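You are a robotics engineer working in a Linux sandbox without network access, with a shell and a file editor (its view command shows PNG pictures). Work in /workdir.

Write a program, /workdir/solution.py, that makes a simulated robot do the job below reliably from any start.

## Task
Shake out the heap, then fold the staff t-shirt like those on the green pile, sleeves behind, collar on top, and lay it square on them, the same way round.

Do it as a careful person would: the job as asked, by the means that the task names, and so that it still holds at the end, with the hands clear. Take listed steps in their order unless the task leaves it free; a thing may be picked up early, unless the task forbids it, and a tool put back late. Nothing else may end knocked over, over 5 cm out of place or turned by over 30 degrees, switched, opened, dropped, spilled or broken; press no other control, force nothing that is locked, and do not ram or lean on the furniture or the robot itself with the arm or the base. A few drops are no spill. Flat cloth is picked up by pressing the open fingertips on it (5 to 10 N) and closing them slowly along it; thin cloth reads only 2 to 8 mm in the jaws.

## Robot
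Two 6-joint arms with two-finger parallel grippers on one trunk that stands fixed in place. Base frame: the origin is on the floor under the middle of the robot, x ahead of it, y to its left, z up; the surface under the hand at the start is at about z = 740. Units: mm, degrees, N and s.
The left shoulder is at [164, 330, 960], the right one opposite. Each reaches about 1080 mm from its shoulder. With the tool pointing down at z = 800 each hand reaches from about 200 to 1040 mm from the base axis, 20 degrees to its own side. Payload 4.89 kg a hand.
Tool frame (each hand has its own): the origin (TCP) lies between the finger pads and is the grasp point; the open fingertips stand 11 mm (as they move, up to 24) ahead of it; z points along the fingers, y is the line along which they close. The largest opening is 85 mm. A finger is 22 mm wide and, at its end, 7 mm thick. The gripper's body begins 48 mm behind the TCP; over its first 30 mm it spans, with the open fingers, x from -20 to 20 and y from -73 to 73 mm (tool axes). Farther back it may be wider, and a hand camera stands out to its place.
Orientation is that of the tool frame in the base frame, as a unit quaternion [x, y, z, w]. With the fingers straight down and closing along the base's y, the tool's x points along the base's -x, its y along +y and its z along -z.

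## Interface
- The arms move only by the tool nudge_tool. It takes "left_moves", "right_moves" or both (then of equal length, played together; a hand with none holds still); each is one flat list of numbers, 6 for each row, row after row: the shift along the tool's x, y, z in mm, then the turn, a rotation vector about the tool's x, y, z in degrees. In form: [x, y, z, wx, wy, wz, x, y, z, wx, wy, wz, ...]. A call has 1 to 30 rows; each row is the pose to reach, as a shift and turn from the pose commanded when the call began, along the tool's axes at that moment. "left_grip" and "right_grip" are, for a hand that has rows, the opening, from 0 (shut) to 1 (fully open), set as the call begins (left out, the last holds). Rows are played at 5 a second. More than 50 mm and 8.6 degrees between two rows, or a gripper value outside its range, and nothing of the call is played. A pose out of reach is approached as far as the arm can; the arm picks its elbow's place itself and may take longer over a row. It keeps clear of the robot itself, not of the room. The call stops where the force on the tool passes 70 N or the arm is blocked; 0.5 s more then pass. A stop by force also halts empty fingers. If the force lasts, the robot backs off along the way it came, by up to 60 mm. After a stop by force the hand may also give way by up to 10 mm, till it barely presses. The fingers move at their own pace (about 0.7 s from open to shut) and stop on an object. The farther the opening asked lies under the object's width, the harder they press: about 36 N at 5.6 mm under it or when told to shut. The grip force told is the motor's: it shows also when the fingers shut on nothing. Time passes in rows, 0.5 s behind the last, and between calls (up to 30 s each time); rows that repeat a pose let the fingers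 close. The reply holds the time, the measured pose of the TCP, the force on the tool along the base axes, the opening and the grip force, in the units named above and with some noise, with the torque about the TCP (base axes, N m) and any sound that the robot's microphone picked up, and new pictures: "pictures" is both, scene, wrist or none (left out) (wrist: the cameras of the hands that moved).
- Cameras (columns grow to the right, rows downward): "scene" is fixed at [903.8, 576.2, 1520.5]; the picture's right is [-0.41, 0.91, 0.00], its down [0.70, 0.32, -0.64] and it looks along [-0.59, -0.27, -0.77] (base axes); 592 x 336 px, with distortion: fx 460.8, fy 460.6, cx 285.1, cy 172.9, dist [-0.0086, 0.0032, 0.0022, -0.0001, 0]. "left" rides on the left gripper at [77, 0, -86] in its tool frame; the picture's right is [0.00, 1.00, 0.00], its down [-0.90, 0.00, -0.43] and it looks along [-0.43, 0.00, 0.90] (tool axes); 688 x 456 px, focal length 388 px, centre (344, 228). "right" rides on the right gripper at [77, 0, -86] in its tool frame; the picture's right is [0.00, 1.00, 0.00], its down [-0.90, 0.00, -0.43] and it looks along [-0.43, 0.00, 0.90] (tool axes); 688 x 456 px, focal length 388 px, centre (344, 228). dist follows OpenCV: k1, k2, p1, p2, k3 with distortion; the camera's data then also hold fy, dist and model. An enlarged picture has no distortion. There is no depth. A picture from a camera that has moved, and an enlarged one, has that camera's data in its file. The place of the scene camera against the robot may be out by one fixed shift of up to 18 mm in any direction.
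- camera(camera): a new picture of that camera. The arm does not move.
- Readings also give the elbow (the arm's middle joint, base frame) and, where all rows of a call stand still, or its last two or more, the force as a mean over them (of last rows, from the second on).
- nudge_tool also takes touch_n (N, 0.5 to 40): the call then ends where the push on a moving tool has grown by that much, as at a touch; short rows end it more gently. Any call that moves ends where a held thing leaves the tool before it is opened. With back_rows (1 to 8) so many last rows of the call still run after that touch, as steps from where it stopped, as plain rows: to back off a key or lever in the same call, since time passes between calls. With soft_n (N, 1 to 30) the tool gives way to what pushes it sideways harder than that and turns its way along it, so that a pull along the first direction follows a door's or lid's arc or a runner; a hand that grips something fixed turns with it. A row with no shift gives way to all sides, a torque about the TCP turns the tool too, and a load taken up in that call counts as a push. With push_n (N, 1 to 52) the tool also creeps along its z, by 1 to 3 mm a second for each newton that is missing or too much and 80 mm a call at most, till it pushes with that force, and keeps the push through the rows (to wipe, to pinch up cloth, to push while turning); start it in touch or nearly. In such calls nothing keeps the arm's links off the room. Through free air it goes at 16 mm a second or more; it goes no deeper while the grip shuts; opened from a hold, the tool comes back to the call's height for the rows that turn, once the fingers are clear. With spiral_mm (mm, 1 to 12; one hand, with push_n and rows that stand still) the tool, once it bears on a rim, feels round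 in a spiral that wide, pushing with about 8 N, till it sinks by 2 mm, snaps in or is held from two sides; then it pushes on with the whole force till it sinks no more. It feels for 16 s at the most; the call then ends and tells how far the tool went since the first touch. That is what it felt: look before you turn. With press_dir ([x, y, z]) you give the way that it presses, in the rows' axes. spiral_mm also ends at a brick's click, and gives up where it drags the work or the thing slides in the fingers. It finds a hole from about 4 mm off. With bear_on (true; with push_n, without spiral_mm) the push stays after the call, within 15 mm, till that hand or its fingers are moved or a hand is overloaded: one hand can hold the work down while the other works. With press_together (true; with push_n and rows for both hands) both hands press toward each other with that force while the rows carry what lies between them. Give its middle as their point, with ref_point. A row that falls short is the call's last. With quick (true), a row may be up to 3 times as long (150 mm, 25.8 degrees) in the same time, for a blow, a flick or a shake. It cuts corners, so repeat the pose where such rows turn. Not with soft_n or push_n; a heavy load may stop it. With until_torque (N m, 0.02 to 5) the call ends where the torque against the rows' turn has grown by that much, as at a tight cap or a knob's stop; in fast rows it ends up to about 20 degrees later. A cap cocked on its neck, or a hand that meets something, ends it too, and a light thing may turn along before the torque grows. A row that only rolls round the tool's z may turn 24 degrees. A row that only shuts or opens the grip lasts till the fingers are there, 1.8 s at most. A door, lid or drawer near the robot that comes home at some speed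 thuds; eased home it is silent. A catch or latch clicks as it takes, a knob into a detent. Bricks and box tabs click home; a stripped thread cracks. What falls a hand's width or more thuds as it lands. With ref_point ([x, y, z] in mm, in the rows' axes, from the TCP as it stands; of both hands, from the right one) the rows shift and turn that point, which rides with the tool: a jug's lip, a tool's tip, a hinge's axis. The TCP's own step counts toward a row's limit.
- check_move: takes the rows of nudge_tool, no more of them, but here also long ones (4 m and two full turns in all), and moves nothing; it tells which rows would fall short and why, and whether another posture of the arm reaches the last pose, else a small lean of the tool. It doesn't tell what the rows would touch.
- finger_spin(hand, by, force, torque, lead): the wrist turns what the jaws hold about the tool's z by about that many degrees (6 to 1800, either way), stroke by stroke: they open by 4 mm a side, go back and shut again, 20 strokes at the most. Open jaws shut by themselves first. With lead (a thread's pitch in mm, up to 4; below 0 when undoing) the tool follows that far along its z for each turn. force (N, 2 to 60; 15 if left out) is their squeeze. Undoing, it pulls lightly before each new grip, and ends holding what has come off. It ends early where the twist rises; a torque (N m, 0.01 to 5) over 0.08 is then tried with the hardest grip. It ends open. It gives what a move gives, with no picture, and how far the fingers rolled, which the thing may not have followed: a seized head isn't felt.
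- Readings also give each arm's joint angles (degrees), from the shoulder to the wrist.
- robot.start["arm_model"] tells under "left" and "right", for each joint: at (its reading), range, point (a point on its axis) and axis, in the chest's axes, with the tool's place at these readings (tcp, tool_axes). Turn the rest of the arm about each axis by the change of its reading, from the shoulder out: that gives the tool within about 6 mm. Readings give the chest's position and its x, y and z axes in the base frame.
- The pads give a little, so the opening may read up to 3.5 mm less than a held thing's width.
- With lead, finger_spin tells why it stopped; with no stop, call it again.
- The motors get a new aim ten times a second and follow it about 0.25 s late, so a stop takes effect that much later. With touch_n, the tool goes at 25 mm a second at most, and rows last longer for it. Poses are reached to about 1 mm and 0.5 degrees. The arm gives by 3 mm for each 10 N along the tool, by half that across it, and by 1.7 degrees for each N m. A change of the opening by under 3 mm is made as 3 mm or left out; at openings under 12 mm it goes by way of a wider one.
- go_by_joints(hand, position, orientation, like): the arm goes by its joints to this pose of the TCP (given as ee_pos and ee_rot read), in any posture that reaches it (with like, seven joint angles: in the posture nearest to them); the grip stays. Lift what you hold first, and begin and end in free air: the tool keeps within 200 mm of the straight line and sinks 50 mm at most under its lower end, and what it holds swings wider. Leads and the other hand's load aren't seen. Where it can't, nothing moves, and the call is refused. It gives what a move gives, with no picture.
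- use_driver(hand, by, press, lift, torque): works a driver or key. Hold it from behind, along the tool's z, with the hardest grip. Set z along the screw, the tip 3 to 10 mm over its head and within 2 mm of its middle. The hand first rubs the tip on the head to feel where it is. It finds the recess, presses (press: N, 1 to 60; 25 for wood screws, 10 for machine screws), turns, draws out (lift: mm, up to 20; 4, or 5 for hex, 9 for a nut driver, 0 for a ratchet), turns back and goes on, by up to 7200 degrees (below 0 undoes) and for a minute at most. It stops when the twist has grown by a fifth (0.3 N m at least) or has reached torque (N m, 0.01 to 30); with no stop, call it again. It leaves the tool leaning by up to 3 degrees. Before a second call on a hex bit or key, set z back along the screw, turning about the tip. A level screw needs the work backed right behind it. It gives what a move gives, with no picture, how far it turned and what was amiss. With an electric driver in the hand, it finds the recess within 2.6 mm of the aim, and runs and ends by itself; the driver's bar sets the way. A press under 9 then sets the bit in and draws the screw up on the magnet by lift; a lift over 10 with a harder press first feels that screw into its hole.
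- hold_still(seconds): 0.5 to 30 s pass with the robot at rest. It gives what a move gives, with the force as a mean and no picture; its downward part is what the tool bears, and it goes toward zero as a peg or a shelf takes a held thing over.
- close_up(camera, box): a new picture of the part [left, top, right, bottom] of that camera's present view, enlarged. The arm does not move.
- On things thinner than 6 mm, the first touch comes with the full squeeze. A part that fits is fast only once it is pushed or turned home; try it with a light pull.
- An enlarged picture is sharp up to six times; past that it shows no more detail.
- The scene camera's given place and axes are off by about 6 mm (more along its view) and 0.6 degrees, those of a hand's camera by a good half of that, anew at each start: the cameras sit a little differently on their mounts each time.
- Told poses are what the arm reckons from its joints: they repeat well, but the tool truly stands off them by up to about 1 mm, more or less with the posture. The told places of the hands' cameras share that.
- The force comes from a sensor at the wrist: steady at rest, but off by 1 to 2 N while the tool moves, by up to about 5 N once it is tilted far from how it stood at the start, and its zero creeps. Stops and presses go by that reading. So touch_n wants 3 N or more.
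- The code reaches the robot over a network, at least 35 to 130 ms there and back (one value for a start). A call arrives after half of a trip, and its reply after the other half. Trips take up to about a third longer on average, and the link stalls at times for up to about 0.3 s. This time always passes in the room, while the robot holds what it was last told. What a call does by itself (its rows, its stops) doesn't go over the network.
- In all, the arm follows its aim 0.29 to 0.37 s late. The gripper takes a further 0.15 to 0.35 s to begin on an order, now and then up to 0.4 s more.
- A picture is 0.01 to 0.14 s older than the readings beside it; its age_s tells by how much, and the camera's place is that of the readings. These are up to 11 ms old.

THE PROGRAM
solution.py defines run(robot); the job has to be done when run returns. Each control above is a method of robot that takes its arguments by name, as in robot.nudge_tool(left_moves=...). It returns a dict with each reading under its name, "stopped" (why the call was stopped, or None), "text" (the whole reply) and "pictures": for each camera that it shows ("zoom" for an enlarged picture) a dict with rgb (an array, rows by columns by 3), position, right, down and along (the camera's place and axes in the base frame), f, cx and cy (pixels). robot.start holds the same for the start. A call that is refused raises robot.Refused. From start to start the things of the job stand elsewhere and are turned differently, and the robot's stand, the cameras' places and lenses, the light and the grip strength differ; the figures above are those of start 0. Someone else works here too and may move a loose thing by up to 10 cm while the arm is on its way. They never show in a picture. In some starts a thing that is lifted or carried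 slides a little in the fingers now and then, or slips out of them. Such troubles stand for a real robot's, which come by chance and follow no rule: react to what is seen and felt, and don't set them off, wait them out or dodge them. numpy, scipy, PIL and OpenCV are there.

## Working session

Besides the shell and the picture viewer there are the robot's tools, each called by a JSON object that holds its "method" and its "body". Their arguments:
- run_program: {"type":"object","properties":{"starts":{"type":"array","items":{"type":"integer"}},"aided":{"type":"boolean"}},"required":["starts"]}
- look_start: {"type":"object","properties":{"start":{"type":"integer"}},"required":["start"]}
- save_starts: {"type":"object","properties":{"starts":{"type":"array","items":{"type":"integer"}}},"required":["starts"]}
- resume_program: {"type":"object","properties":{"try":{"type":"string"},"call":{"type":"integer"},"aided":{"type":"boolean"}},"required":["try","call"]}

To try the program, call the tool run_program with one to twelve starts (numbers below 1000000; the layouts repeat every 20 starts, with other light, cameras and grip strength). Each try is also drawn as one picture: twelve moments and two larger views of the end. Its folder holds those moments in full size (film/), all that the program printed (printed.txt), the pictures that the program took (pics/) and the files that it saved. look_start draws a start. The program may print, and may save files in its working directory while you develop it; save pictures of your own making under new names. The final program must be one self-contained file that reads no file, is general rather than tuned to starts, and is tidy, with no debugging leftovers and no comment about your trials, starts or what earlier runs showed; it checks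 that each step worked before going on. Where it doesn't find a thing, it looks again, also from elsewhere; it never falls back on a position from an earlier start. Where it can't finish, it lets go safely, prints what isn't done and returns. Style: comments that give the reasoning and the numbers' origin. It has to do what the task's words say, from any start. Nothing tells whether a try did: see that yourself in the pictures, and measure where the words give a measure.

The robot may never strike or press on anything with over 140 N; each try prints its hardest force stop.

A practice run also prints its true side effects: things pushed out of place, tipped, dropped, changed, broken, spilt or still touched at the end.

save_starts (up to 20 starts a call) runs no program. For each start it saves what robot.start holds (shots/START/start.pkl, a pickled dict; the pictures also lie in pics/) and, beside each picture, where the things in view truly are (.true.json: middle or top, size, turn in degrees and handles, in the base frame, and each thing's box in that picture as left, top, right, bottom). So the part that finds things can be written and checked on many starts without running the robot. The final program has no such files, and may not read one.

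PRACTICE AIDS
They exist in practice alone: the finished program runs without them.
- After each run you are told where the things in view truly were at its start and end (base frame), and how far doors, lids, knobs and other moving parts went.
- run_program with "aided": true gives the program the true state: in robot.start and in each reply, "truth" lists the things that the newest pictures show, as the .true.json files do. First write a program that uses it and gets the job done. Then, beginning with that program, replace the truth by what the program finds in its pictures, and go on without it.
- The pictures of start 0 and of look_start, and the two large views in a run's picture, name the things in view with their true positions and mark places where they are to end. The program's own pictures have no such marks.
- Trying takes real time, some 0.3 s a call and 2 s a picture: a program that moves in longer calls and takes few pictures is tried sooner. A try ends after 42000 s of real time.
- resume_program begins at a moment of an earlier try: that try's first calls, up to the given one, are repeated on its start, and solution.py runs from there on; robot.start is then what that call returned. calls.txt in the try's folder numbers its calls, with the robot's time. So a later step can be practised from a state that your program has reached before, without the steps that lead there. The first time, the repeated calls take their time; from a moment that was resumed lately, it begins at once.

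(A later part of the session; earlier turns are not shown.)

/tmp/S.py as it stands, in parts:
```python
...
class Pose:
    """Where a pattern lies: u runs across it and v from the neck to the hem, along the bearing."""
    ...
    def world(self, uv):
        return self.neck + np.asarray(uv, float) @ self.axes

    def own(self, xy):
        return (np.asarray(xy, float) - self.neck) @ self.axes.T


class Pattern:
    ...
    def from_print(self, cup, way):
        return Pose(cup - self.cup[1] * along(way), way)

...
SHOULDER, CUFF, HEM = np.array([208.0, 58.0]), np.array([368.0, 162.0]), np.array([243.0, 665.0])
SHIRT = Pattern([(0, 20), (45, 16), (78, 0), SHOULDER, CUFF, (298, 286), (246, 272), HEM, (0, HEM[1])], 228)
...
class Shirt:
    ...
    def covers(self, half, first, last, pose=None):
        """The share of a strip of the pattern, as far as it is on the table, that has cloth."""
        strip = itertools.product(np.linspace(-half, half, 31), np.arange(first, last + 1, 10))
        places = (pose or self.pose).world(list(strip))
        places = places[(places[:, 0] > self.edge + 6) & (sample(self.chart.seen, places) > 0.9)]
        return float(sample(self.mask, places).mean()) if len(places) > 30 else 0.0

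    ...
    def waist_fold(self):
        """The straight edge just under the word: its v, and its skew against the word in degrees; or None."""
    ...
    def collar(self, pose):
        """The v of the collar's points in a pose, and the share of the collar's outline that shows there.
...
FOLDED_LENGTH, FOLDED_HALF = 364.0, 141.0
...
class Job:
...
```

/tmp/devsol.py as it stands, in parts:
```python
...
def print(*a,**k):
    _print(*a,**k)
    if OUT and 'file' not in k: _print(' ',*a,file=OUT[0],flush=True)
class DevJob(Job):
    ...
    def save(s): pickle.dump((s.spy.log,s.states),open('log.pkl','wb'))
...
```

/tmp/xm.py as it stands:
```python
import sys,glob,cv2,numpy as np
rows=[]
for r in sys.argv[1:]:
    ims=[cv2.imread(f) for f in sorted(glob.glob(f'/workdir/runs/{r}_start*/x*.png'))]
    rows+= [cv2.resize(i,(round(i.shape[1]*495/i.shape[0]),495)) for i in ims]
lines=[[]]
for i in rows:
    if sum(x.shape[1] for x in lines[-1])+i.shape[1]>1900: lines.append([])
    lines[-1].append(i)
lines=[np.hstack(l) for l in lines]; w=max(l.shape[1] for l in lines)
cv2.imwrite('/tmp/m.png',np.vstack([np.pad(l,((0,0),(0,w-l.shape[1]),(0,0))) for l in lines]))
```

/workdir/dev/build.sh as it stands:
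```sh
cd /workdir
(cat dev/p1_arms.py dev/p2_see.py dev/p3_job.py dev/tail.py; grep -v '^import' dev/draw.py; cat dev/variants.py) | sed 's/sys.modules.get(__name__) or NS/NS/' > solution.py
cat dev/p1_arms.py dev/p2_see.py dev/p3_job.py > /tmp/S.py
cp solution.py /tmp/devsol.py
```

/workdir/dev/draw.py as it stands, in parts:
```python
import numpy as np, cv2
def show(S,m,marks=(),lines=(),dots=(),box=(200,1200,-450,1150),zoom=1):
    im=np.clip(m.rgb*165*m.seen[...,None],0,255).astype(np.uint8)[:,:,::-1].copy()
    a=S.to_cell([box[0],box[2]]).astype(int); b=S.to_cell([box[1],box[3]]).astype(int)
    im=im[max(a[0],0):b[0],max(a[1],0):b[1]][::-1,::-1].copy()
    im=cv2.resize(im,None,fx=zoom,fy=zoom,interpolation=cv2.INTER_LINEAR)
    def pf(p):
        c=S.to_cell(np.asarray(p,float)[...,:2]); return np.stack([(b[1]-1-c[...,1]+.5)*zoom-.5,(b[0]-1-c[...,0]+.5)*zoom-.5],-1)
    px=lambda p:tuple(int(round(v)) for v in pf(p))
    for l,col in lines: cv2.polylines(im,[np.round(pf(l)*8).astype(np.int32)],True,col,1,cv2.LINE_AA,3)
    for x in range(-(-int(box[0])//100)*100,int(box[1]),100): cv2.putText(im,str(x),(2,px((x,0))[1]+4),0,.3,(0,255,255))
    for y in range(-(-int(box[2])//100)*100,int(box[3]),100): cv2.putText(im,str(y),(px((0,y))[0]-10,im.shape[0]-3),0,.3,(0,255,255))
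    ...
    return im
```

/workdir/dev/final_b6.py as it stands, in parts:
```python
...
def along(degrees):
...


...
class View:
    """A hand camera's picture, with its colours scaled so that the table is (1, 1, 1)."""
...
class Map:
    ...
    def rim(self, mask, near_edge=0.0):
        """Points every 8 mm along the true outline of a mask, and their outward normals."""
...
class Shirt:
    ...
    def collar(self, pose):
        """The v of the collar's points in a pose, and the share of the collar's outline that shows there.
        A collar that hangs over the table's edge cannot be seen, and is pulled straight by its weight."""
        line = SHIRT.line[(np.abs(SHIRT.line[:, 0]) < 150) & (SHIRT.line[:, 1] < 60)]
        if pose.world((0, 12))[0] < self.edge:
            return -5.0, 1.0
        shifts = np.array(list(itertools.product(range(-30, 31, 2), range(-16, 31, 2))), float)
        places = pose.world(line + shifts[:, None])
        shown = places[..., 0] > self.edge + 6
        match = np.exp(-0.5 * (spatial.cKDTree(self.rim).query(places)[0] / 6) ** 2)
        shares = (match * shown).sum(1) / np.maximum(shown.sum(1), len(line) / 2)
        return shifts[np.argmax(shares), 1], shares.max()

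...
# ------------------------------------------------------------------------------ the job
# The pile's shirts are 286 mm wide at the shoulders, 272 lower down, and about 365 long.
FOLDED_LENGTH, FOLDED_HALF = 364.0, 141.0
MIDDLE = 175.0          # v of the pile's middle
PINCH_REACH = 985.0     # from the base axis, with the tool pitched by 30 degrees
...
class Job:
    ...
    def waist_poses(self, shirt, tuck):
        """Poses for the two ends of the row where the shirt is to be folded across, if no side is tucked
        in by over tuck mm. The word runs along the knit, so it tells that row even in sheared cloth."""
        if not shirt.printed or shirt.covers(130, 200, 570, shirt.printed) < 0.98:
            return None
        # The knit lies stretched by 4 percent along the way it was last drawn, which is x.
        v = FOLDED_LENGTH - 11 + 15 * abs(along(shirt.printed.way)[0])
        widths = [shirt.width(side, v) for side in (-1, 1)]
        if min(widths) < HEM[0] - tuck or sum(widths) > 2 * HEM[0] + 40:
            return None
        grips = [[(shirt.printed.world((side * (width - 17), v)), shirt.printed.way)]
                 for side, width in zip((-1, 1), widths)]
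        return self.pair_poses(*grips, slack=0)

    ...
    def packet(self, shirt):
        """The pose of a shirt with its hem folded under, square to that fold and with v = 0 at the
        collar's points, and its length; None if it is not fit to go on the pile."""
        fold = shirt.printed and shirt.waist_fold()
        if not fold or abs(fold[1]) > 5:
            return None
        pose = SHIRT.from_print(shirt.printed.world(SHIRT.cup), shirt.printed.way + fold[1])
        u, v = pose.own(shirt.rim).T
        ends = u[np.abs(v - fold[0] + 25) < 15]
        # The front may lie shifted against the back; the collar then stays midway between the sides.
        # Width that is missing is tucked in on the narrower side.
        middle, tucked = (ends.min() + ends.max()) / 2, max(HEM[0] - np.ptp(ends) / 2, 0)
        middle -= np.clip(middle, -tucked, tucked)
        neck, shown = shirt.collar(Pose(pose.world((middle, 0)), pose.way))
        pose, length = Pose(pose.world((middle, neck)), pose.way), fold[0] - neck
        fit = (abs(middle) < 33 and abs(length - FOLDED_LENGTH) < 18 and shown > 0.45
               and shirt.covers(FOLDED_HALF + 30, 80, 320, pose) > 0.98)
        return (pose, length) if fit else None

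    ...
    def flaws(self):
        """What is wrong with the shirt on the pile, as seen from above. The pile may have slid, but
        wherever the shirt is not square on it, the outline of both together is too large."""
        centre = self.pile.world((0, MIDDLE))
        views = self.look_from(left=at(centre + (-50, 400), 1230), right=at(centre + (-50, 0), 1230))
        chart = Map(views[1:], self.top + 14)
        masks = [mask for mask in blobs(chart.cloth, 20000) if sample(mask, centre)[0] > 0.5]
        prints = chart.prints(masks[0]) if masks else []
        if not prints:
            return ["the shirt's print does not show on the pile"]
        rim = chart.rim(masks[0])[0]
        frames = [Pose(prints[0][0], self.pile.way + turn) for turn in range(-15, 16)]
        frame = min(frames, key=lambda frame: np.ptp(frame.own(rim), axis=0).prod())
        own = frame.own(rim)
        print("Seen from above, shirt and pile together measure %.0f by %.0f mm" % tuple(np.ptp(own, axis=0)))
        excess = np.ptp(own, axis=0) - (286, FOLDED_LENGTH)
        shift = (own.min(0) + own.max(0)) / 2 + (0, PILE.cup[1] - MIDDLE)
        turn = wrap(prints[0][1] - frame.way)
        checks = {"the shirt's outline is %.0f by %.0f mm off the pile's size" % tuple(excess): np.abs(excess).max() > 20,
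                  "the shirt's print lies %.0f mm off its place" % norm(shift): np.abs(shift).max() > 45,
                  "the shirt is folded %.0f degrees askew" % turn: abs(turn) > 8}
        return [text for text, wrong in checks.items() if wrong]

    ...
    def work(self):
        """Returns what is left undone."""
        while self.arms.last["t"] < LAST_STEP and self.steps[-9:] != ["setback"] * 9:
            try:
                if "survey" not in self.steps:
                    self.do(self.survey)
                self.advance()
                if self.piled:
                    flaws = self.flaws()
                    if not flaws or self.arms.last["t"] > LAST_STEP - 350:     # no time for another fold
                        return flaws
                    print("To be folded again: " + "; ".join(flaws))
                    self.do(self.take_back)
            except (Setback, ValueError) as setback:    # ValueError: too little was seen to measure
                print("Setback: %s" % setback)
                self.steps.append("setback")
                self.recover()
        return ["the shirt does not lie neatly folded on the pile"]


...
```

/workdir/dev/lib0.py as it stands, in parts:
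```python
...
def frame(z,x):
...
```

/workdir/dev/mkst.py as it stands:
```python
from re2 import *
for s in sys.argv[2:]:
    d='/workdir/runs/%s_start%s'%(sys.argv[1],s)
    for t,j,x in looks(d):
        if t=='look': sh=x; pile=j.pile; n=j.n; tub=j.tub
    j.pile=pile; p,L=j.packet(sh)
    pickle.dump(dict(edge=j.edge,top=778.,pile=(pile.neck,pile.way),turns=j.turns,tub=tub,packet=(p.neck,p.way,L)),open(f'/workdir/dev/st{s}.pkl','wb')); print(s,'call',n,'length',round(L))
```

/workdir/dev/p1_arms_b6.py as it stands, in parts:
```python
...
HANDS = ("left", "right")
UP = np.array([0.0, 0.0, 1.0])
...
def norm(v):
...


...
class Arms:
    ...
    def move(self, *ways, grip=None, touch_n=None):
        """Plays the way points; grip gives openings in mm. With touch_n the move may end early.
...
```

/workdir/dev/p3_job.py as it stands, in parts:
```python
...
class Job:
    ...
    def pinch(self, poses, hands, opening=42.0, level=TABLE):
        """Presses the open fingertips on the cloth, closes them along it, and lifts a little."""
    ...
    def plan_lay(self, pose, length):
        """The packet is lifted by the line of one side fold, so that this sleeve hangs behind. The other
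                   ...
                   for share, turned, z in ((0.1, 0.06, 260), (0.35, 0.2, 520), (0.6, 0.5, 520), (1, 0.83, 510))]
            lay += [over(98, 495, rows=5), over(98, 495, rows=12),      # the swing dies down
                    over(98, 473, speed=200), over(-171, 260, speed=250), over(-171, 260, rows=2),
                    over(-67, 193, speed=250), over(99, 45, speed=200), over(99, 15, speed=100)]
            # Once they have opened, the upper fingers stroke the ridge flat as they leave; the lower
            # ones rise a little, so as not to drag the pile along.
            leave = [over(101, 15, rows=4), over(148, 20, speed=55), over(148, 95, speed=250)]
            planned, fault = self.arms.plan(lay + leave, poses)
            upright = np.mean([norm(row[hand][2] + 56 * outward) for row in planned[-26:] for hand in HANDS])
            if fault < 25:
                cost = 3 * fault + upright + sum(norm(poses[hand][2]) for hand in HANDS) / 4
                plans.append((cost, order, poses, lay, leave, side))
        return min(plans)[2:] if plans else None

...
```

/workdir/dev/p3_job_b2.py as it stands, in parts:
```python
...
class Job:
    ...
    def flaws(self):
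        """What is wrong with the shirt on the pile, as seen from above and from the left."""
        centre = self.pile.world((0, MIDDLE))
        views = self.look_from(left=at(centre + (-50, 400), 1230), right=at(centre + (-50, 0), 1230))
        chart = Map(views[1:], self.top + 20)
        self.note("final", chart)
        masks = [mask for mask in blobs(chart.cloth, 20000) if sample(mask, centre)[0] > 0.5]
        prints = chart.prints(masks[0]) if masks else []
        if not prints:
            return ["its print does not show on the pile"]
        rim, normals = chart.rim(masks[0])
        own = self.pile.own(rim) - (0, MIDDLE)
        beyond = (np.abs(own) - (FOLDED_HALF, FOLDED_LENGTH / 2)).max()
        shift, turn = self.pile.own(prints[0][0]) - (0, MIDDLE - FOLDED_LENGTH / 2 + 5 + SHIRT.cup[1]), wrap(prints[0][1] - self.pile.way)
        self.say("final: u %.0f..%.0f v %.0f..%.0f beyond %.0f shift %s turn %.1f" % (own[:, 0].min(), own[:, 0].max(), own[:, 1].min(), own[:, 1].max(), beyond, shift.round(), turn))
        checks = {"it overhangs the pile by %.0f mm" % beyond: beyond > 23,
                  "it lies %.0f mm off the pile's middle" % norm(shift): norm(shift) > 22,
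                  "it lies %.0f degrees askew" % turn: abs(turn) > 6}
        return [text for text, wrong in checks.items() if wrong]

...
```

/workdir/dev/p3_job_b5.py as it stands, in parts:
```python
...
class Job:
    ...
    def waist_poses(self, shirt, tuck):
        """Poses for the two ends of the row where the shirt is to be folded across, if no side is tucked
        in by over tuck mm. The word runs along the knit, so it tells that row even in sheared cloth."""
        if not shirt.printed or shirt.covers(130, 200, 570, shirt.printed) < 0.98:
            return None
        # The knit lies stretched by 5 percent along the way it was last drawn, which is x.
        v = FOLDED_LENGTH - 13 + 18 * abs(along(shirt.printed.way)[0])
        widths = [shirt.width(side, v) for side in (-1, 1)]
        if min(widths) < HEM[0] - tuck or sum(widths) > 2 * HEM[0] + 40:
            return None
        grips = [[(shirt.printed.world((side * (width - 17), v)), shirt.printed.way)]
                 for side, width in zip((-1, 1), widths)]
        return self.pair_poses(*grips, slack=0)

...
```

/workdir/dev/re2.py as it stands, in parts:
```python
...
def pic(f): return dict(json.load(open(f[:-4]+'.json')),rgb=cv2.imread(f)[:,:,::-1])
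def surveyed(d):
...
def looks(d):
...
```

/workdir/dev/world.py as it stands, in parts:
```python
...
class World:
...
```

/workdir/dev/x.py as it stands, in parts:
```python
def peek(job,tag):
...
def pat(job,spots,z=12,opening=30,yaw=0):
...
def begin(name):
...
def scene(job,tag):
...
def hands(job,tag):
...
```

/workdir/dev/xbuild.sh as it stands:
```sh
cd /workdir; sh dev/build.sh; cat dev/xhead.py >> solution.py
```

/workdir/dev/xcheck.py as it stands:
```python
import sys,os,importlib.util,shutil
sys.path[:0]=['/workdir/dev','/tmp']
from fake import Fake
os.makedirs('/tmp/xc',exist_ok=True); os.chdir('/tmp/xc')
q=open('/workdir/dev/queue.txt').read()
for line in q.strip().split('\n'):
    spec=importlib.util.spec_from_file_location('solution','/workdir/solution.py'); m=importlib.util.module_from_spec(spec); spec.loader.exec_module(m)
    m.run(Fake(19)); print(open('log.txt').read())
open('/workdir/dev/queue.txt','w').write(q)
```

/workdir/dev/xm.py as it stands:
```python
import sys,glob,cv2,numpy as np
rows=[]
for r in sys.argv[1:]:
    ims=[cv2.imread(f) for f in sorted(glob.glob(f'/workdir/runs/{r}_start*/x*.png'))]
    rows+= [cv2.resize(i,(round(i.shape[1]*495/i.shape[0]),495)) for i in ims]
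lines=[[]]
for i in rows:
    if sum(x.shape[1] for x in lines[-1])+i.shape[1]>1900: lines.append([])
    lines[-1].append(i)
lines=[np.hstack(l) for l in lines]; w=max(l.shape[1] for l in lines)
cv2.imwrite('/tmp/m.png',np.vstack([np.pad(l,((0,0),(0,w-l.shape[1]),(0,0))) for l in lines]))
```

View /tmp/m.png

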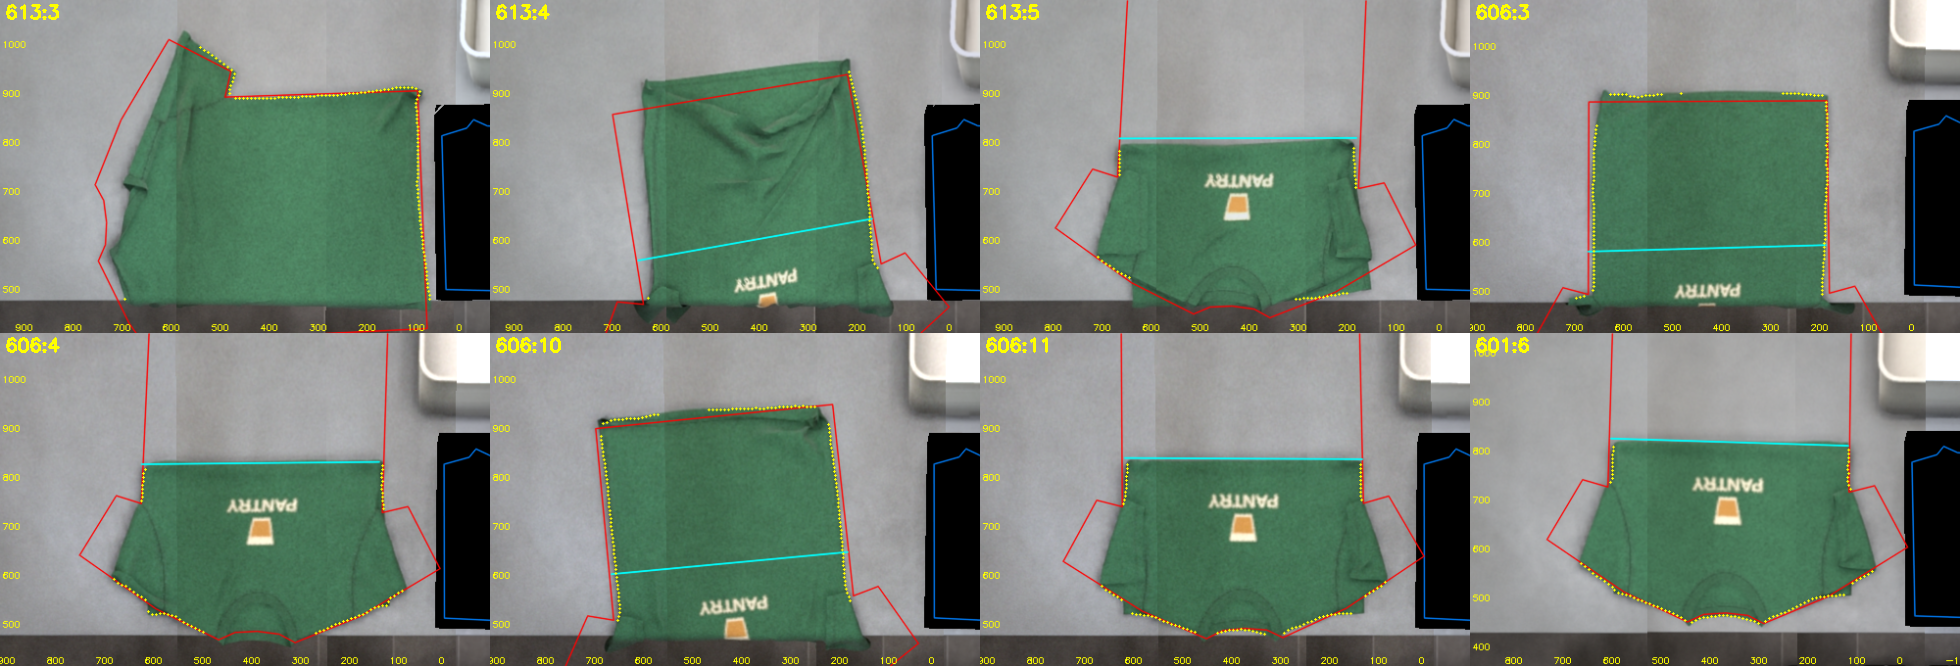

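```bash
cd /workdir/dev; cat > /tmp/pk.py <<'E'
import sys; sys.path.insert(0,'/workdir/dev')
from re2 import *
from S import *
for run in sys.argv[1:]:
  for d in sorted(glob.glob('/workdir/runs/%s_start*'%run)):
    for k,(t,j,shirt) in enumerate([l for l in looks(d) if l[0]=='look']):
        fold=shirt and shirt.printed and shirt.waist_fold()
        if not fold: continue
        pose = SHIRT.from_print(shirt.printed.world(SHIRT.cup), shirt.printed.way + fold[1])
        u, v = pose.own(shirt.rim).T
        ends = u[np.abs(v - fold[0] + 25) < 15]
        middle, tucked = (ends.min() + ends.max()) / 2, max(HEM[0] - np.ptp(ends) / 2, 0)
        middle -= np.clip(middle, -tucked, tucked)
        neck, shown = shirt.collar(Pose(pose.world((middle, 0)), pose.way))
        pose, length = Pose(pose.world((middle, neck)), pose.way), fold[0] - neck
        print(d[-3:],k,'fold %.0f skew %.1f middle %.0f tucked %.0f neck %.0f shown %.2f L %.0f covers %.3f over %.0f'%(*fold,middle,tucked,neck,shown,length,shirt.covers(FOLDED_HALF + 30, 80, 320, pose),pose.neck[0]-j.edge),flush=True)
E
(timeout 560 python /tmp/pk.py 030 > /tmp/pk1.txt & timeout 560 python /tmp/pk.py 032 > /tmp/pk2.txt; wait); cat /tmp/pk1.txt /tmp/pk2.txt; tail -16 ../runs/032_start613/calls.txt
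```

```text
500 6 fold 340 skew 0.3 middle 0 tucked 10 neck -16 shown 0.58 L 356 covers 1.000 over 34
503 4 fold 359 skew -0.3 middle 1 tucked 0 neck -8 shown 0.73 L 367 covers 1.000 over 31
505 5 fold 359 skew -0.3 middle 7 tucked 0 neck -12 shown 0.62 L 371 covers 1.000 over 16
506 4 fold 356 skew 0.5 middle 3 tucked 4 neck -2 shown 0.45 L 358 covers 1.000 over 4
507 4 fold 354 skew -1.4 middle -4 tucked 0 neck -10 shown 0.67 L 364 covers 1.000 over 30
508 3 fold 347 skew -1.8 middle 1 tucked 0 neck 0 shown 0.72 L 347 covers 1.000 over 47
508 7 fold 348 skew -0.6 middle -7 tucked 0 neck -4 shown 0.76 L 352 covers 1.000 over 42
512 3 fold 349 skew 0.4 middle 8 tucked 0 neck -6 shown 0.79 L 355 covers 1.000 over 34
513 13 fold 352 skew 0.5 middle 35 tucked 5 neck -5 shown 1.00 L 357 covers 1.000 over -36
514 7 fold 361 skew 1.8 middle 9 tucked 6 neck -5 shown 1.00 L 366 covers 1.000 over -24
515 7 fold 355 skew 0.3 middle 1 tucked 0 neck -6 shown 0.61 L 361 covers 1.000 over 35
517 6 fold 355 skew 0.1 middle 0 tucked 2 neck -6 shown 0.50 L 361 covers 1.000 over 30
519 4 fold 352 skew -1.5 middle -4 tucked 0 neck -6 shown 0.75 L 358 covers 1.000 over 34
601 6 fold 364 skew 1.3 middle 5 tucked 2 neck -6 shown 0.71 L 370 covers 1.000 over 26
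602 4 fold 361 skew -0.6 middle 2 tucked 0 neck -4 shown 0.76 L 365 covers 1.000 over 26
604 4 fold 357 skew 0.8 middle 5 tucked 1 neck 2 shown 0.79 L 355 covers 1.000 over 40
606 4 fold 366 skew -0.1 middle 4 tucked 0 neck 0 shown 0.43 L 366 covers 1.000 over -11
606 11 fold 360 skew 0.7 middle 0 tucked 3 neck -4 shown 0.78 L 364 covers 1.000 over -6
609 4 fold 356 skew -1.7 middle 0 tucked 5 neck 0 shown 0.78 L 356 covers 1.000 over 43
610 7 fold 359 skew 1.4 middle 0 tucked 3 neck -10 shown 0.60 L 369 covers 1.000 over 17
611 4 fold 365 skew -0.5 middle 6 tucked 0 neck -8 shown 0.64 L 373 covers 1.000 over 15
613 5 fold 353 skew 1.3 middle 0 tucked 3 neck -5 shown 1.00 L 358 covers 1.000 over -34
614 6 fold 367 skew -1.3 middle 0 tucked 8 neck -5 shown 1.00 L 372 covers 1.000 over -29
616 5 fold 370 skew 2.3 middle 7 tucked 2 neck 4 shown 0.73 L 366 covers 1.000 over 34
617 4 fold 349 skew 1.0 middle 1 tucked 4 neck 2 shown 0.56 L 347 covers 1.000 over 50
618 5 fold 348 skew 0.2 middle 2 tucked 2 neck 0 shown 0.72 L 348 covers 1.000 over 42
83 145.0 s camera
84 146.7 s nudge_tool
85 146.7 s camera
86 148.2 s nudge_tool
87 148.2 s camera
88 152.3 s nudge_tool
89 159.0 s nudge_tool
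90 159.8 s nudge_tool
91 166.5 s nudge_tool
92 172.8 s nudge_tool
93 176.7 s nudge_tool
94 183.4 s nudge_tool
95 184.6 s nudge_tool
96 186.6 s nudge_tool
97 186.7 s camera
98 186.7 s camera
```

```bash
cd /workdir; (cd dev; python mkst.py 032 613 606 601); python - <<'E'
p='dev/p3_job.py'; s=open(p).read()
def rep(a,b):
    global s
    assert s.count(a)==1,a
    s=s.replace(a,b)
rep('''            upright = np.mean([norm(row[hand][2] + 56 * outward) for row in planned[-26:] for hand in HANDS])
''','''            upright = np.mean([norm(row[hand][2] + 56 * outward) for row in planned[-26:] for hand in HANDS])
            for way, hand in itertools.product(leave, HANDS):
                # Where a hand cannot lean so far, its upper finger stands lower by 0.25 mm a degree.
                way[hand] = (way[hand][0] + 0.25 * (56 + planned[-8][hand][2] @ outward) * UP, way[hand][1])
''')
open(p,'w').write(s)
E
cat >> dev/x.py <<'E'
def lay4(name):
    job,pose,L=begin(name)
    try:
        poses,lay,leave,side=job.plan_lay(pose,L); print([[round(w[h][0][2]-job.top,1) for h in HANDS] for w in leave])
        job.pinch(poses,HANDS,opening=85); job.arms.move(*lay); scene(job,'down'); hands(job,'down'); job.arms.move(*leave,grip={h:20 for h in HANDS}); peek(job,'laid')
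        pat(job,[(-side*116,332),(-side*125,275)]); peek(job,'pat')
    finally: job.save()
E
sh dev/xbuild.sh; echo "lay4('st613')" > dev/queue.txt; timeout 300 python dev/xcheck.py 2>&1 | cut -c1-150 | head -14; cat dev/queue.txt
```

```text
613 call 108 length 358
606 call 242 length 364
601 call 140 length 370
lay4('st613')
order True
[[np.float64(15.0), np.float64(24.0)], [np.float64(20.0), np.float64(29.0)], [np.float64(95.0), np.float64(104.0)]]
GAP 28 row 6 t 0.0
  order True
  [[np.float64(15.0), np.float64(24.0)], [np.float64(20.0), np.float64(29.0)], [np.float64(95.0), np.float64(104.0)]]
[1 move 15] t=3.6 real=0 l:[774, 286, 759] L0 F[0.0, 0.0, 0.0] w85.0 r:[525, 280, 759] L0 F[0.0, 0.0, 0.0] w85.0
[2 press_shut 6] t=5.4 real=0 l:[774, 286, 759] L0 F[0.0, 0.0, 0.0] w3.0 r:[525, 280, 759] L0 F[0.0, 0.0, 0.0] w3.0
[3 move 2] t=6.4 real=0 l:[774, 286, 789] L0 F[0.0, 0.0, 0.0] w3.0 r:[525, 280, 789] L0 F[0.0, 0.0, 0.0] w3.0
[4 move 30] t=13.0 real=0 l:[514, 25, 1286] L56 F[0.0, 0.0, 0.0] w3.0 r:[754, 8, 1294] L30 F[0.0, 0.0, 0.0] w3.0
[5 move 28] t=19.2 real=0 l:[514, 26, 806] L56 F[0.0, 0.0, 0.0] w3.0 r:[766, 17, 816] L20 F[0.0, 0.0, 0.0] w3.0
[9 move 11] t=22.0 real=0 l:[514, 75, 886] L56 F[0.0, 0.0, 0.0] w20.0 r:[759, 68, 903] L30 F[0.0, 0.0, 0.0] w20.0
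[10 move 11] t=24.8 real=1 l:[624, 309, 1254] L8 F[0.0, 0.0, 0.0] w85.0 r:[624, -91, 1254] L8 F[0.0, 0.0, 0.0] w85.0
[15 move 27] t=30.8 real=1 l:[562, 804, 1244] L0 F[0.0, 0.0, 0.0] w85.0 r:[572, -218, 922] L0 F[0.0, 0.0, 0.0] w30.000000000000004
lay4('st613')
```

{"method": "resume_program", "body": {"try": "032_start613", "call": 87, "aided": true}}

```text
start 613: the program ran to its end; ended at 187 s after 20 calls; force stops 0; side effects: none; picture: runs/033_start613/film.png
truly, at the start (base frame, mm): green staff t-shirt middle [707.0, 363.0, 784.0], its own corners (two of the hem, then the upper outer ends) [[613.0, 354.0, 744.0], [717.0, 381.0, 742.0], [626.0, 237.0, 752.0], [638.0, 422.0, 741.0]], the middle of its top edge [816.0, 331.0, 745.0], 12% lying open; folded green t-shirt middle [675.0, -89.0, 769.0], turned -89.0 degrees; folded green t-shirt middle [682.0, -96.0, 749.0], turned -91.0 degrees
truly, at the end (base frame, mm): green staff t-shirt middle [644.0, -96.0, 790.0], its own corners (two of the hem, then the upper outer ends) [[793.0, -52.0, 781.0], [805.0, -141.0, 781.0], [649.0, -59.0, 780.0], [724.0, -119.0, 790.0]], the middle of its top edge [808.0, -121.0, 787.0], 28% lying open
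lay4('st613')
order True
[[np.float64(15.0), np.float64(24.0)], [np.float64(20.0), np.float64(29.0)], [np.float64(95.0), np.float64(104.0)]]
laid: top 834.0 centre [644.0, -96.0, 791.0] corners [[814.0, -233.0, 785.0], [795.0, 45.0, 797.0], [506.0, 43.0, 807.0], [488.0, -227.0, 809.0]]
pat: top 818.0 centre [644.0, -96.0, 790.0] corners [[814.0, -233.0, 785.0], [795.0, 45.0, 797.0], [506.0, 42.0, 807.0], [491.0, -231.0, 791.0]]
```

```bash
cd /workdir; python dev/xm.py 033; cut -c1-170 runs/033_start613/log.txt | head -12
```

```text
  order True
  [[np.float64(15.0), np.float64(24.0)], [np.float64(20.0), np.float64(29.0)], [np.float64(95.0), np.float64(104.0)]]
[1 move 15] t=152.2 real=9 l:[771, 286, 758] L0 F[-0.7, 0.6, 1.5] w85.3 r:[525, 280, 760] L0 F[-0.2, 0.1, -0.2] w85.3
[2 press_shut 6] t=156.2 real=85 l:[772, 286, 769] L0 F[-2.4, 0.7, 8.1] w8.0 r:[527, 281, 768] L1 F[3.2, 1.1, 7.8] w6.7
[3 move 1] t=157.1 real=101 l:[772, 286, 783] L0 F[-4.3, 0.0, -0.3] w8.0 r:[524, 280, 783] L0 F[3.2, 0.0, -0.6] w6.7
[4 move 30] t=163.8 real=201 l:[514, 25, 1287] L56 F[1.7, 2.6, 0.3] w7.1 r:[752, 9, 1295] L30 F[-3.8, 1.5, -0.9] w6.7
[5 move 28] t=170.0 real=302 l:[515, 27, 808] L56 F[-0.5, 2.2, 2.4] w7.1 r:[764, 16, 817] L21 F[-1.1, 0.2, -0.1] w6.3
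[9 move 11] t=173.2 real=352 l:[514, 75, 887] L56 F[-3.3, 1.4, -0.1] w19.9 r:[758, 68, 903] L30 F[0.8, 1.7, -2.0] w19.5
[10 move 11] t=176.9 real=355 l:[624, 309, 1254] L8 F[0.3, 0.7, 0.5] w85.3 r:[624, -91, 1254] L8 F[-0.9, -0.3, -0.1] w85.3
  laid: top 834.0 centre [644.0, -96.0, 791.0] corners [[814.0, -233.0, 785.0], [795.0, 45.0, 797.0], [506.0, 43.0, 807.0], [488.0, -227.0, 809.0]]
[15 move 27] t=184.2 real=405 l:[562, 803, 1244] L0 F[-0.2, 0.0, 0.5] w85.3 r:[573, -217, 922] L0 F[-0.4, -0.5, -0.2] w30.4
[16 move 6] t=186.2 real=406 l:[625, 308, 1254] L8 F[0.0, -0.3, 0.6] w85.3 r:[625, -92, 1254] L8 F[-0.2, -0.7, 0.6] w85.3
```

View /tmp/m.png

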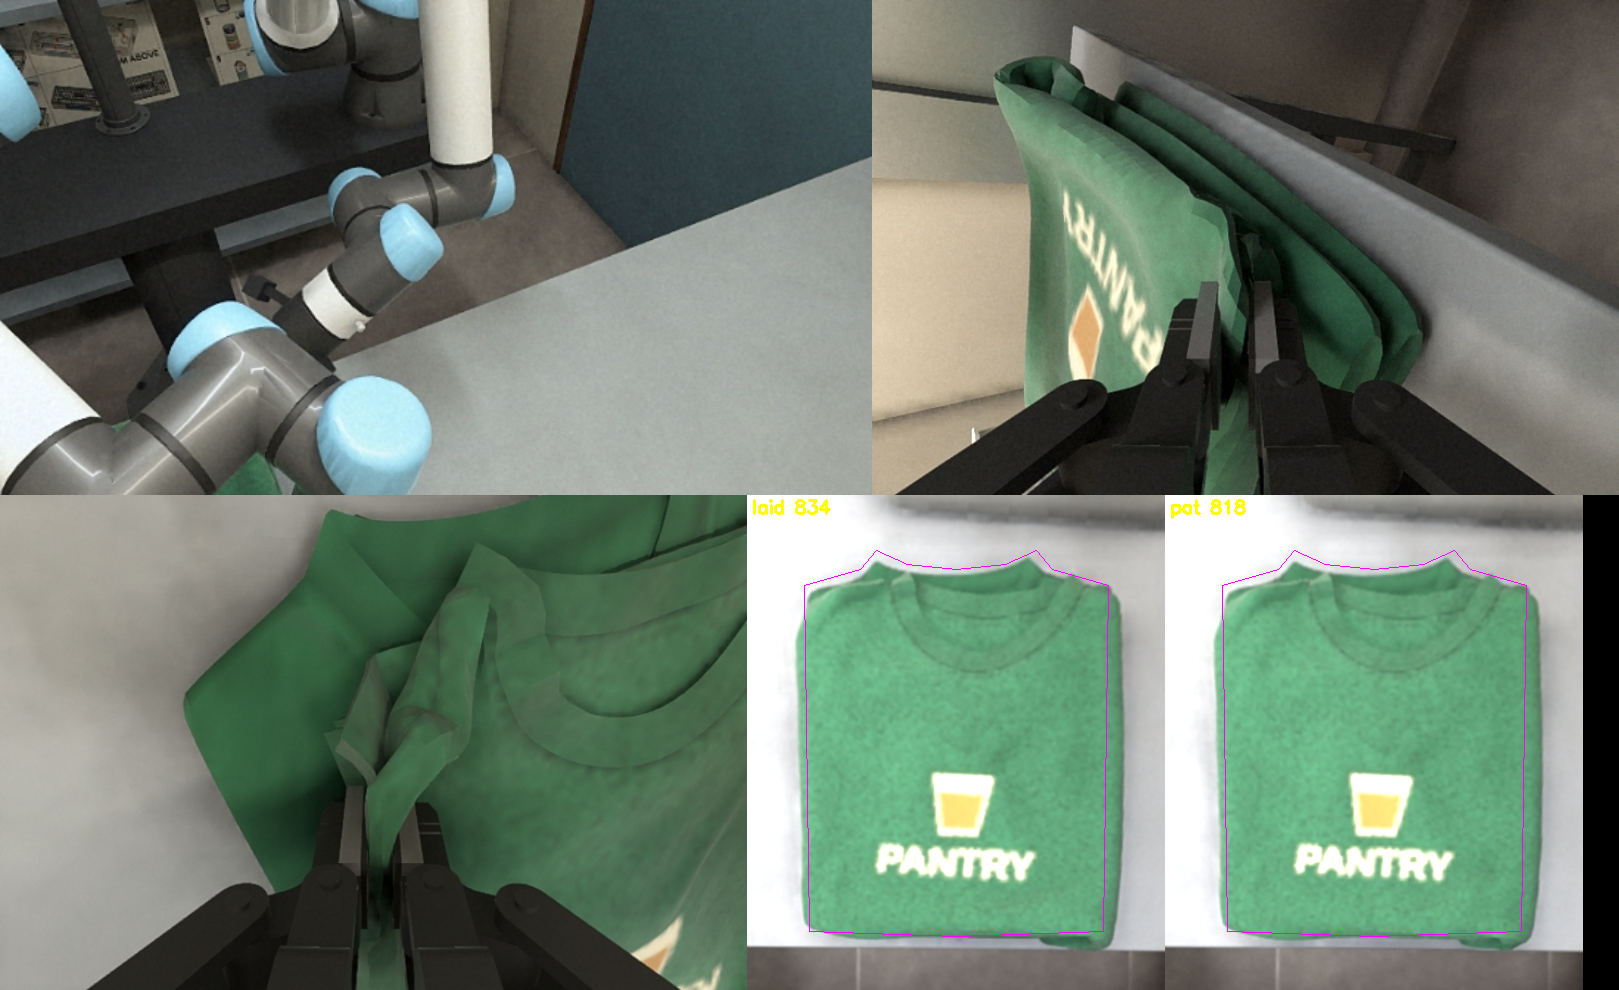

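```bash
cd /workdir; python - <<'E'
p='dev/p3_job.py'; s=open(p).read()
def rep(a,b):
    global s
    assert s.count(a)==1,a
    s=s.replace(a,b)
rep('''# The pile's shirts are 286 mm wide at the shoulders, 272 lower down, and about 365 long.
FOLDED_LENGTH, FOLDED_HALF = 364.0, 141.0
''','''# The pile's shirts are about 282 mm wide and 365 long.
FOLDED_LENGTH, FOLDED_HALF = 365.0, 141.0
''')
rep('''        # The knit lies stretched by 4 percent along the way it was last drawn, which is x.
        v = FOLDED_LENGTH - 11 + 15 * abs(along(shirt.printed.way)[0])
''','''        # The knit lies stretched by 5 percent along the way it was last drawn, which is x.
        v = FOLDED_LENGTH - 11 + 18 * abs(along(shirt.printed.way)[0])
''')
rep('''abs(middle) < 33 and abs(length - FOLDED_LENGTH) < 18 and shown > 0.45''','''abs(middle) < 33 and abs(length - 2 - FOLDED_LENGTH) < 15 and shown > 0.42''')
rep('''        rim = chart.rim(masks[0])[0]
''','''        rim, normals = chart.rim(masks[0])
''')
rep('''        excess = np.ptp(own, axis=0) - (286, FOLDED_LENGTH)
''','''        excess = np.ptp(own, axis=0) - (2 * FOLDED_HALF + 2, FOLDED_LENGTH)
        sides = [rim[normals @ outward > 0.7] @ outward for outward in (frame.axes[0], -frame.axes[0], frame.axes[1])]
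        proud = max(side.max() - np.median(side) for side in sides)
''')
rep('''        checks = {"the shirt's outline is %.0f by %.0f mm off the pile's size" % tuple(excess): np.abs(excess).max() > 20,
''','''        # The task allows 25 mm in size, of which 7 are left to the camera, and 15 mm sticking out.
        checks = {"the shirt's outline is %.0f by %.0f mm off the pile's size" % tuple(excess): np.abs(excess).max() > 18,
                  "something sticks out of the shirt's side by %.0f mm" % proud: proud > 15,
''')
rep('''LAST_STEP - 350:''','''LAST_STEP - 420:''')
open(p,'w').write(s)
p='dev/p2_see.py'; s=open(p).read()
rep('''        A collar that hangs over the table's edge cannot be seen, and is pulled straight by its weight."""''',
    '''        A collar that hangs over the table's edge cannot be seen, and is taken to be as in the pattern."""''')
rep('''            return -5.0, 1.0''','''            return 0.0, 1.0''')
open(p,'w').write(s)
E
sh dev/build.sh; cp dev/final_b6.py solution.py
cat > /tmp/fl.py <<'E'
import sys; sys.path.insert(0,'/workdir/dev')
from re2 import *
src=open('/tmp/S.py').read()
for run in sys.argv[1:]:
  for d in sorted(glob.glob('/workdir/runs/%s_start*'%run)):
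    j,P=surveyed(d); v=S.View(pic(P[-1][2]),j.turns['right']); j.look_from=lambda **k:[v,v]
    def tr(f,e,a):
        if f.f_code.co_name!='flaws': return None
        def t2(f,e,a):
            if e=='return': print('   ',d[-3:],'proud',[round(s.max()-np.median(s)) for s in f.f_locals['sides']],a)
            return t2
        return t2
    sys.settrace(tr); j.flaws(); sys.settrace(None)
E
cd dev; (python /tmp/fl.py 026 030 > /tmp/f1.txt & python /tmp/fl.py 032 > /tmp/f2.txt; wait); cat /tmp/f1.txt /tmp/f2.txt | sed 's/Seen from above, shirt and pile together measure//' | paste - -
```

```text
 282 by 380 mm	    401 proud [4, 2, 11] []
 289 by 340 mm	    402 proud [3, 3, 3] ["the shirt's outline is 5 by -25 mm off the pile's size"]
 296 by 358 mm	    404 proud [3, 4, 5] []
 280 by 378 mm	    405 proud [3, 2, 6] []
 292 by 379 mm	    406 proud [2, 2, 6] []
 290 by 383 mm	    409 proud [6, 2, 18] ["the shirt's outline is 6 by 18 mm off the pile's size", "something sticks out of the shirt's side by 18 mm"]
 286 by 381 mm	    410 proud [4, 2, 11] []
 298 by 361 mm	    411 proud [8, 2, 2] []
 287 by 383 mm	    412 proud [3, 3, 6] ["the shirt's outline is 3 by 18 mm off the pile's size"]
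 300 by 354 mm	    413 proud [5, 2, 2] []
 280 by 356 mm	    416 proud [2, 2, 2] []
 300 by 368 mm	    418 proud [7, 2, 9] []
 289 by 358 mm	    500 proud [2, 2, 17] ["something sticks out of the shirt's side by 17 mm"]
 296 by 368 mm	    503 proud [2, 1, 2] []
 299 by 374 mm	    505 proud [2, 2, 6] []
 294 by 373 mm	    506 proud [8, 2, 2] []
 288 by 357 mm	    507 proud [3, 2, 4] []
 290 by 356 mm	    508 proud [0, 2, 6] []
 287 by 347 mm	    512 proud [3, 3, 3] []
 307 by 350 mm	    513 proud [8, 7, 2] ["the shirt's outline is 23 by -15 mm off the pile's size"]
 290 by 361 mm	    514 proud [6, 2, 4] []
 291 by 358 mm	    515 proud [3, 2, 6] []
 284 by 377 mm	    517 proud [2, 3, 3] []
 288 by 352 mm	    519 proud [3, 2, 1] []
 290 by 368 mm	    601 proud [3, 2, 3] []
 286 by 350 mm	    602 proud [2, 4, 4] []
 296 by 355 mm	    604 proud [3, 3, 8] []
 297 by 355 mm	    606 proud [4, 3, 5] []
 286 by 363 mm	    609 proud [2, 2, 3] []
 287 by 374 mm	    610 proud [9, 3, 5] []
 290 by 366 mm	    611 proud [5, 3, 5] []
 305 by 361 mm	    613 proud [8, 2, 17] ["the shirt's outline is 21 by -4 mm off the pile's size", "something sticks out of the shirt's side by 17 mm"]
 290 by 369 mm	    614 proud [6, 2, 6] []
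 294 by 370 mm	    616 proud [3, 1, 11] []
 290 by 348 mm	    617 proud [2, 1, 2] []
 292 by 351 mm	    618 proud [5, 3, 4] []
```

```bash
cd /workdir; cat > /tmp/t6.py <<'E'
import sys,io,contextlib; sys.path[:0]=['/workdir/dev','/tmp']
import world, S
orig=S.Job.flaws
S.Job.flaws=lambda s:[f for f in orig(s) if 'outline' not in f]   # the stand-in draws only the pile at the end
for k in map(int,sys.argv[1:]):
    w=world.World(k,3); b=io.StringIO()
    with contextlib.redirect_stdout(b): S.run(w)
    L=b.getvalue().strip().split('\n'); print(k,round(w.r['t']),[l.split(': ')[-1][:14] for l in L[:-2]],L[-1],w.warn[:2],flush=True)
E
(timeout 560 python /tmp/t6.py 0 1 2 3 4 5 6 7 8 9 > /tmp/w1.txt 2>&1 & timeout 560 python /tmp/t6.py 10 11 12 13 14 15 16 17 18 19 > /tmp/w2.txt 2>&1; wait); cat /tmp/w1.txt /tmp/w2.txt | cut -c1-230; cp /tmp/S.py solution.py; awk 'length>125' solution.py; sed -n '/def plan_lay/,/the whole$/p' solution.py
```

```text
0 174 ['survey', 'shake_out', 'shake_out', 'lay_by_side', 'lay_by_hem', 'fold_hem_under', 'lay_on_pile'] The shirt lies folded on the pile. []
1 141 ['survey', 'shake_out', 'lay_by_side', 'lay_by_hem', 'fold_hem_under', 'lay_on_pile'] The shirt lies folded on the pile. []
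2 155 ['survey', 'shake_out', 'lay_by_side', 'lay_by_hem', 'fold_hem_under', 'lay_on_pile'] The shirt lies folded on the pile. []
3 141 ['survey', 'shake_out', 'lay_by_side', 'lay_by_hem', 'fold_hem_under', 'lay_on_pile'] The shirt lies folded on the pile. []
4 141 ['survey', 'shake_out', 'lay_by_side', 'lay_by_hem', 'fold_hem_under', 'lay_on_pile'] The shirt lies folded on the pile. []
5 168 ['survey', 'shake_out', 'shake_out', 'lay_by_side', 'fold_hem_under', 'lay_on_pile'] The shirt lies folded on the pile. ['GAP 7 row 7/13 t116', 'GAP 15 row 7/8 t119']
6 155 ['survey', 'shake_out', 'lay_by_side', 'lay_by_hem', 'fold_hem_under', 'lay_on_pile'] The shirt lies folded on the pile. []
7 141 ['survey', 'shake_out', 'lay_by_side', 'lay_by_hem', 'fold_hem_under', 'lay_on_pile'] The shirt lies folded on the pile. []
8 189 ['survey', 'shake_out', 'shake_out', 'lay_by_side', 'lay_by_hem', 'fold_hem_under', 'lay_on_pile'] The shirt lies folded on the pile. []
9 169 ['survey', 'shake_out', 'shake_out', 'lay_by_side', 'fold_hem_under', 'lay_on_pile'] The shirt lies folded on the pile. ['GAP 16 row 7/13 t117']
10 141 ['survey', 'shake_out', 'lay_by_side', 'lay_by_hem', 'fold_hem_under', 'lay_on_pile'] The shirt lies folded on the pile. []
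11 141 ['survey', 'shake_out', 'lay_by_side', 'lay_by_hem', 'fold_hem_under', 'lay_on_pile'] The shirt lies folded on the pile. []
12 141 ['survey', 'shake_out', 'lay_by_side', 'lay_by_hem', 'fold_hem_under', 'lay_on_pile'] The shirt lies folded on the pile. []
13 173 ['survey', 'shake_out', 'shake_out', 'lay_by_side', 'lay_by_hem', 'fold_hem_under', 'lay_on_pile'] The shirt lies folded on the pile. []
14 154 ['survey', 'shake_out', 'lay_by_side', 'lay_by_hem', 'fold_hem_under', 'lay_on_pile'] The shirt lies folded on the pile. []
15 175 ['survey', 'shake_out', 'shake_out', 'lay_by_side', 'lay_by_hem', 'fold_hem_under', 'lay_on_pile'] The shirt lies folded on the pile. ['GAP 13 row 8/10 t128']
16 155 ['survey', 'shake_out', 'lay_by_side', 'lay_by_hem', 'fold_hem_under', 'lay_on_pile'] The shirt lies folded on the pile. []
17 156 ['survey', 'shake_out', 'lay_by_side', 'lay_by_hem', 'fold_hem_under', 'lay_on_pile'] The shirt lies folded on the pile. []
18 155 ['survey', 'shake_out', 'lay_by_side', 'lay_by_hem', 'fold_hem_under', 'lay_on_pile'] The shirt lies folded on the pile. []
19 156 ['survey', 'shake_out', 'lay_by_side', 'lay_by_hem', 'fold_hem_under', 'lay_on_pile'] The shirt lies folded on the pile. []
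    def plan_lay(self, pose, length):
        """The packet is lifted by the line of one side fold, so that this sleeve hangs behind. The other
        sleeve is set down first, and the body is laid back over it: that makes the second side fold.
        Returns the poses of the pinch, the way points for laying and for leaving, and the side; or None."""
        plans = []
        side = 1 if pose.axes[0][1] < 0 else -1     # the side that both arms reach
        rows = np.array([max(2 * length - HEM[1] + 27, 84), length - 25])   # both hold the hem's layer too
        places = pose.world([(side * FOLDED_HALF, v) for v in rows])
        span = rows[1] - rows[0] + 2
        centre = self.pile.world((0, MIDDLE + rows.mean() - length / 2))
        outward = side * self.pile.axes[0]
        for order in (1, -1):                       # either hand may take the collar's end
            left, right = places[::order]
            first = 90 + wrap(bearing(left - right) - 90)
            last = 90 + wrap(self.pile.way + 90 + 90 * order - 90)
            poses = self.pinch_poses({"left": [(left, first + 90)], "right": [(right, first + 90)]}, 15,
                                     last - first, {hand: centre + np.outer((140, -160), outward) for hand in HANDS})
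            if not poses:
                continue
            grasp, start = (first, {hand: poses[hand][1] for hand in HANDS}), places.mean(0)

            def over(u, height, **pace):    # leaning, the fingers let the ridge they hold lie down
                return self.line(centre + u * outward, last, span, self.top + height, grasp, lean=-56 * outward, **pace)

            # The far sleeve hangs 473 mm down. From its touch the hands go over and down, till only the
            # front is left hanging, and then back on an arc about that fold. The ridge in the fingers
            # is 45 mm high, so they stop that far short of the pile's edge.
            hang = centre + 98 * outward
            lay = [self.line(start + share * (hang - start), first + turned * (last - first), span, self.top + z,
                             grasp, speed=300, rows=5)
                   for share, turned, z in ((0.1, 0.06, 260), (0.35, 0.2, 520), (0.6, 0.5, 520), (1, 0.83, 510))]
            lay += [over(98, 495, rows=5), over(98, 495, rows=12),      # the swing dies down
                    over(98, 473, speed=200), over(-171, 260, speed=250), over(-171, 260, rows=2),
                    over(-67, 193, speed=250), over(99, 45, speed=200), over(99, 15, speed=100)]
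            # Once they have opened, the upper fingers stroke the ridge flat as they leave; the lower
            # ones rise a little, so as not to drag the pile along.
            leave = [over(101, 15, rows=4), over(148, 20, speed=55), over(148, 95, speed=250)]
            planned, fault = self.arms.plan(lay + leave, poses)
            upright = np.mean([norm(row[hand][2] + 56 * outward) for row in planned[-26:] for hand in HANDS])
            for way, hand in itertools.product(leave, HANDS):
                # Where a hand cannot lean so far, its upper finger stands lower by 0.25 mm a degree.
                way[hand] = (way[hand][0] + 0.25 * (56 + planned[-8][hand][2] @ outward) * UP, way[hand][1])
            if fault < 25:
                cost = 3 * fault + upright + sum(norm(poses[hand][2]) for hand in HANDS) / 4
                plans.append((cost, order, poses, lay, leave, side))
        return min(plans)[2:] if plans else None

    def lay_on_pile(self, poses, lay, leave, side):
        def over(u, v, height, **pace):
            return dict(right=(at(self.pile.world((-side * u, v)), self.top + height), 0), **pace)

        self.pinch(poses, HANDS, opening=85)    # a narrower pinch leaves the lower layer lying
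        self.arms.move(*lay)
        self.piled = True
        self.arms.move(*leave, grip={hand: 20 for hand in HANDS})
        # Where the waist fold crosses the second side fold the cloth bellies up; pats of 3 N lay it down.
        pats = [over(u, v, height, speed=speed, rows=2) for u, v in ((116, 332), (125, 275))
                for height, speed in ((70, 300), (28, 150), (12, 50), (12, 50), (70, 200))]
        self.arms.move(over(116, 332, 130, left=self.parked("left"), speed=400), *pats, grip={hand: 30 for hand in HANDS})

    def flaws(self):
        """What is wrong with the shirt on the pile, as seen from above. The pile may have slid, but
        wherever the shirt is not square on it, the outline of both together is too large."""
        centre = self.pile.world((0, MIDDLE))
        views = self.look_from(left=at(centre + (-50, 400), 1230), right=at(centre + (-50, 0), 1230))
        chart = Map(views[1:], self.top + 14)
        masks = [mask for mask in blobs(chart.cloth, 20000) if sample(mask, centre)[0] > 0.5]
        prints = chart.prints(masks[0]) if masks else []
        if not prints:
            return ["the shirt's print does not show on the pile"]
        rim, normals = chart.rim(masks[0])
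        frames = [Pose(prints[0][0], self.pile.way + turn) for turn in range(-15, 16)]
        frame = min(frames, key=lambda frame: np.ptp(frame.own(rim), axis=0).prod())
        own = frame.own(rim)
        print("Seen from above, shirt and pile together measure %.0f by %.0f mm" % tuple(np.ptp(own, axis=0)))
        excess = np.ptp(own, axis=0) - (2 * FOLDED_HALF + 2, FOLDED_LENGTH)
        sides = [rim[normals @ outward > 0.7] @ outward for outward in (frame.axes[0], -frame.axes[0], frame.axes[1])]
        proud = max(side.max() - np.median(side) for side in sides)
        shift = (own.min(0) + own.max(0)) / 2 + (0, PILE.cup[1] - MIDDLE)
        turn = wrap(prints[0][1] - frame.way)
        # The task allows 25 mm in size, of which 7 are left to the camera, and 15 mm sticking out.
        checks = {"the shirt's outline is %.0f by %.0f mm off the pile's size" % tuple(excess): np.abs(excess).max() > 18,
                  "something sticks out of the shirt's side by %.0f mm" % proud: proud > 15,
                  "the shirt's print lies %.0f mm off its place" % norm(shift): np.abs(shift).max() > 45,
                  "the shirt is folded %.0f degrees askew" % turn: abs(turn) > 8}
        return [text for text, wrong in checks.items() if wrong]

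    def take_back(self):
        """Takes the shirt off the pile, as near to the left arm as may be, and shakes it out anew."""
        places = self.pile.world([(u, v) for u in (-90, 0, 90) for v in (300, 170, 70)])
        self.shake_out([(place, self.pile.way) for place in places[np.argsort(-places[:, 1])]], self.top + 15)

    # -------------------------------------------------------------------------- the whole
```

```bash
cd /workdir; for p in p1_arms p2_see p3_job; do cp dev/$p.py dev/${p}_b7.py; done; cp solution.py dev/final_b7.py; cmp solution.py /tmp/S.py
```

```text
(no output)
```

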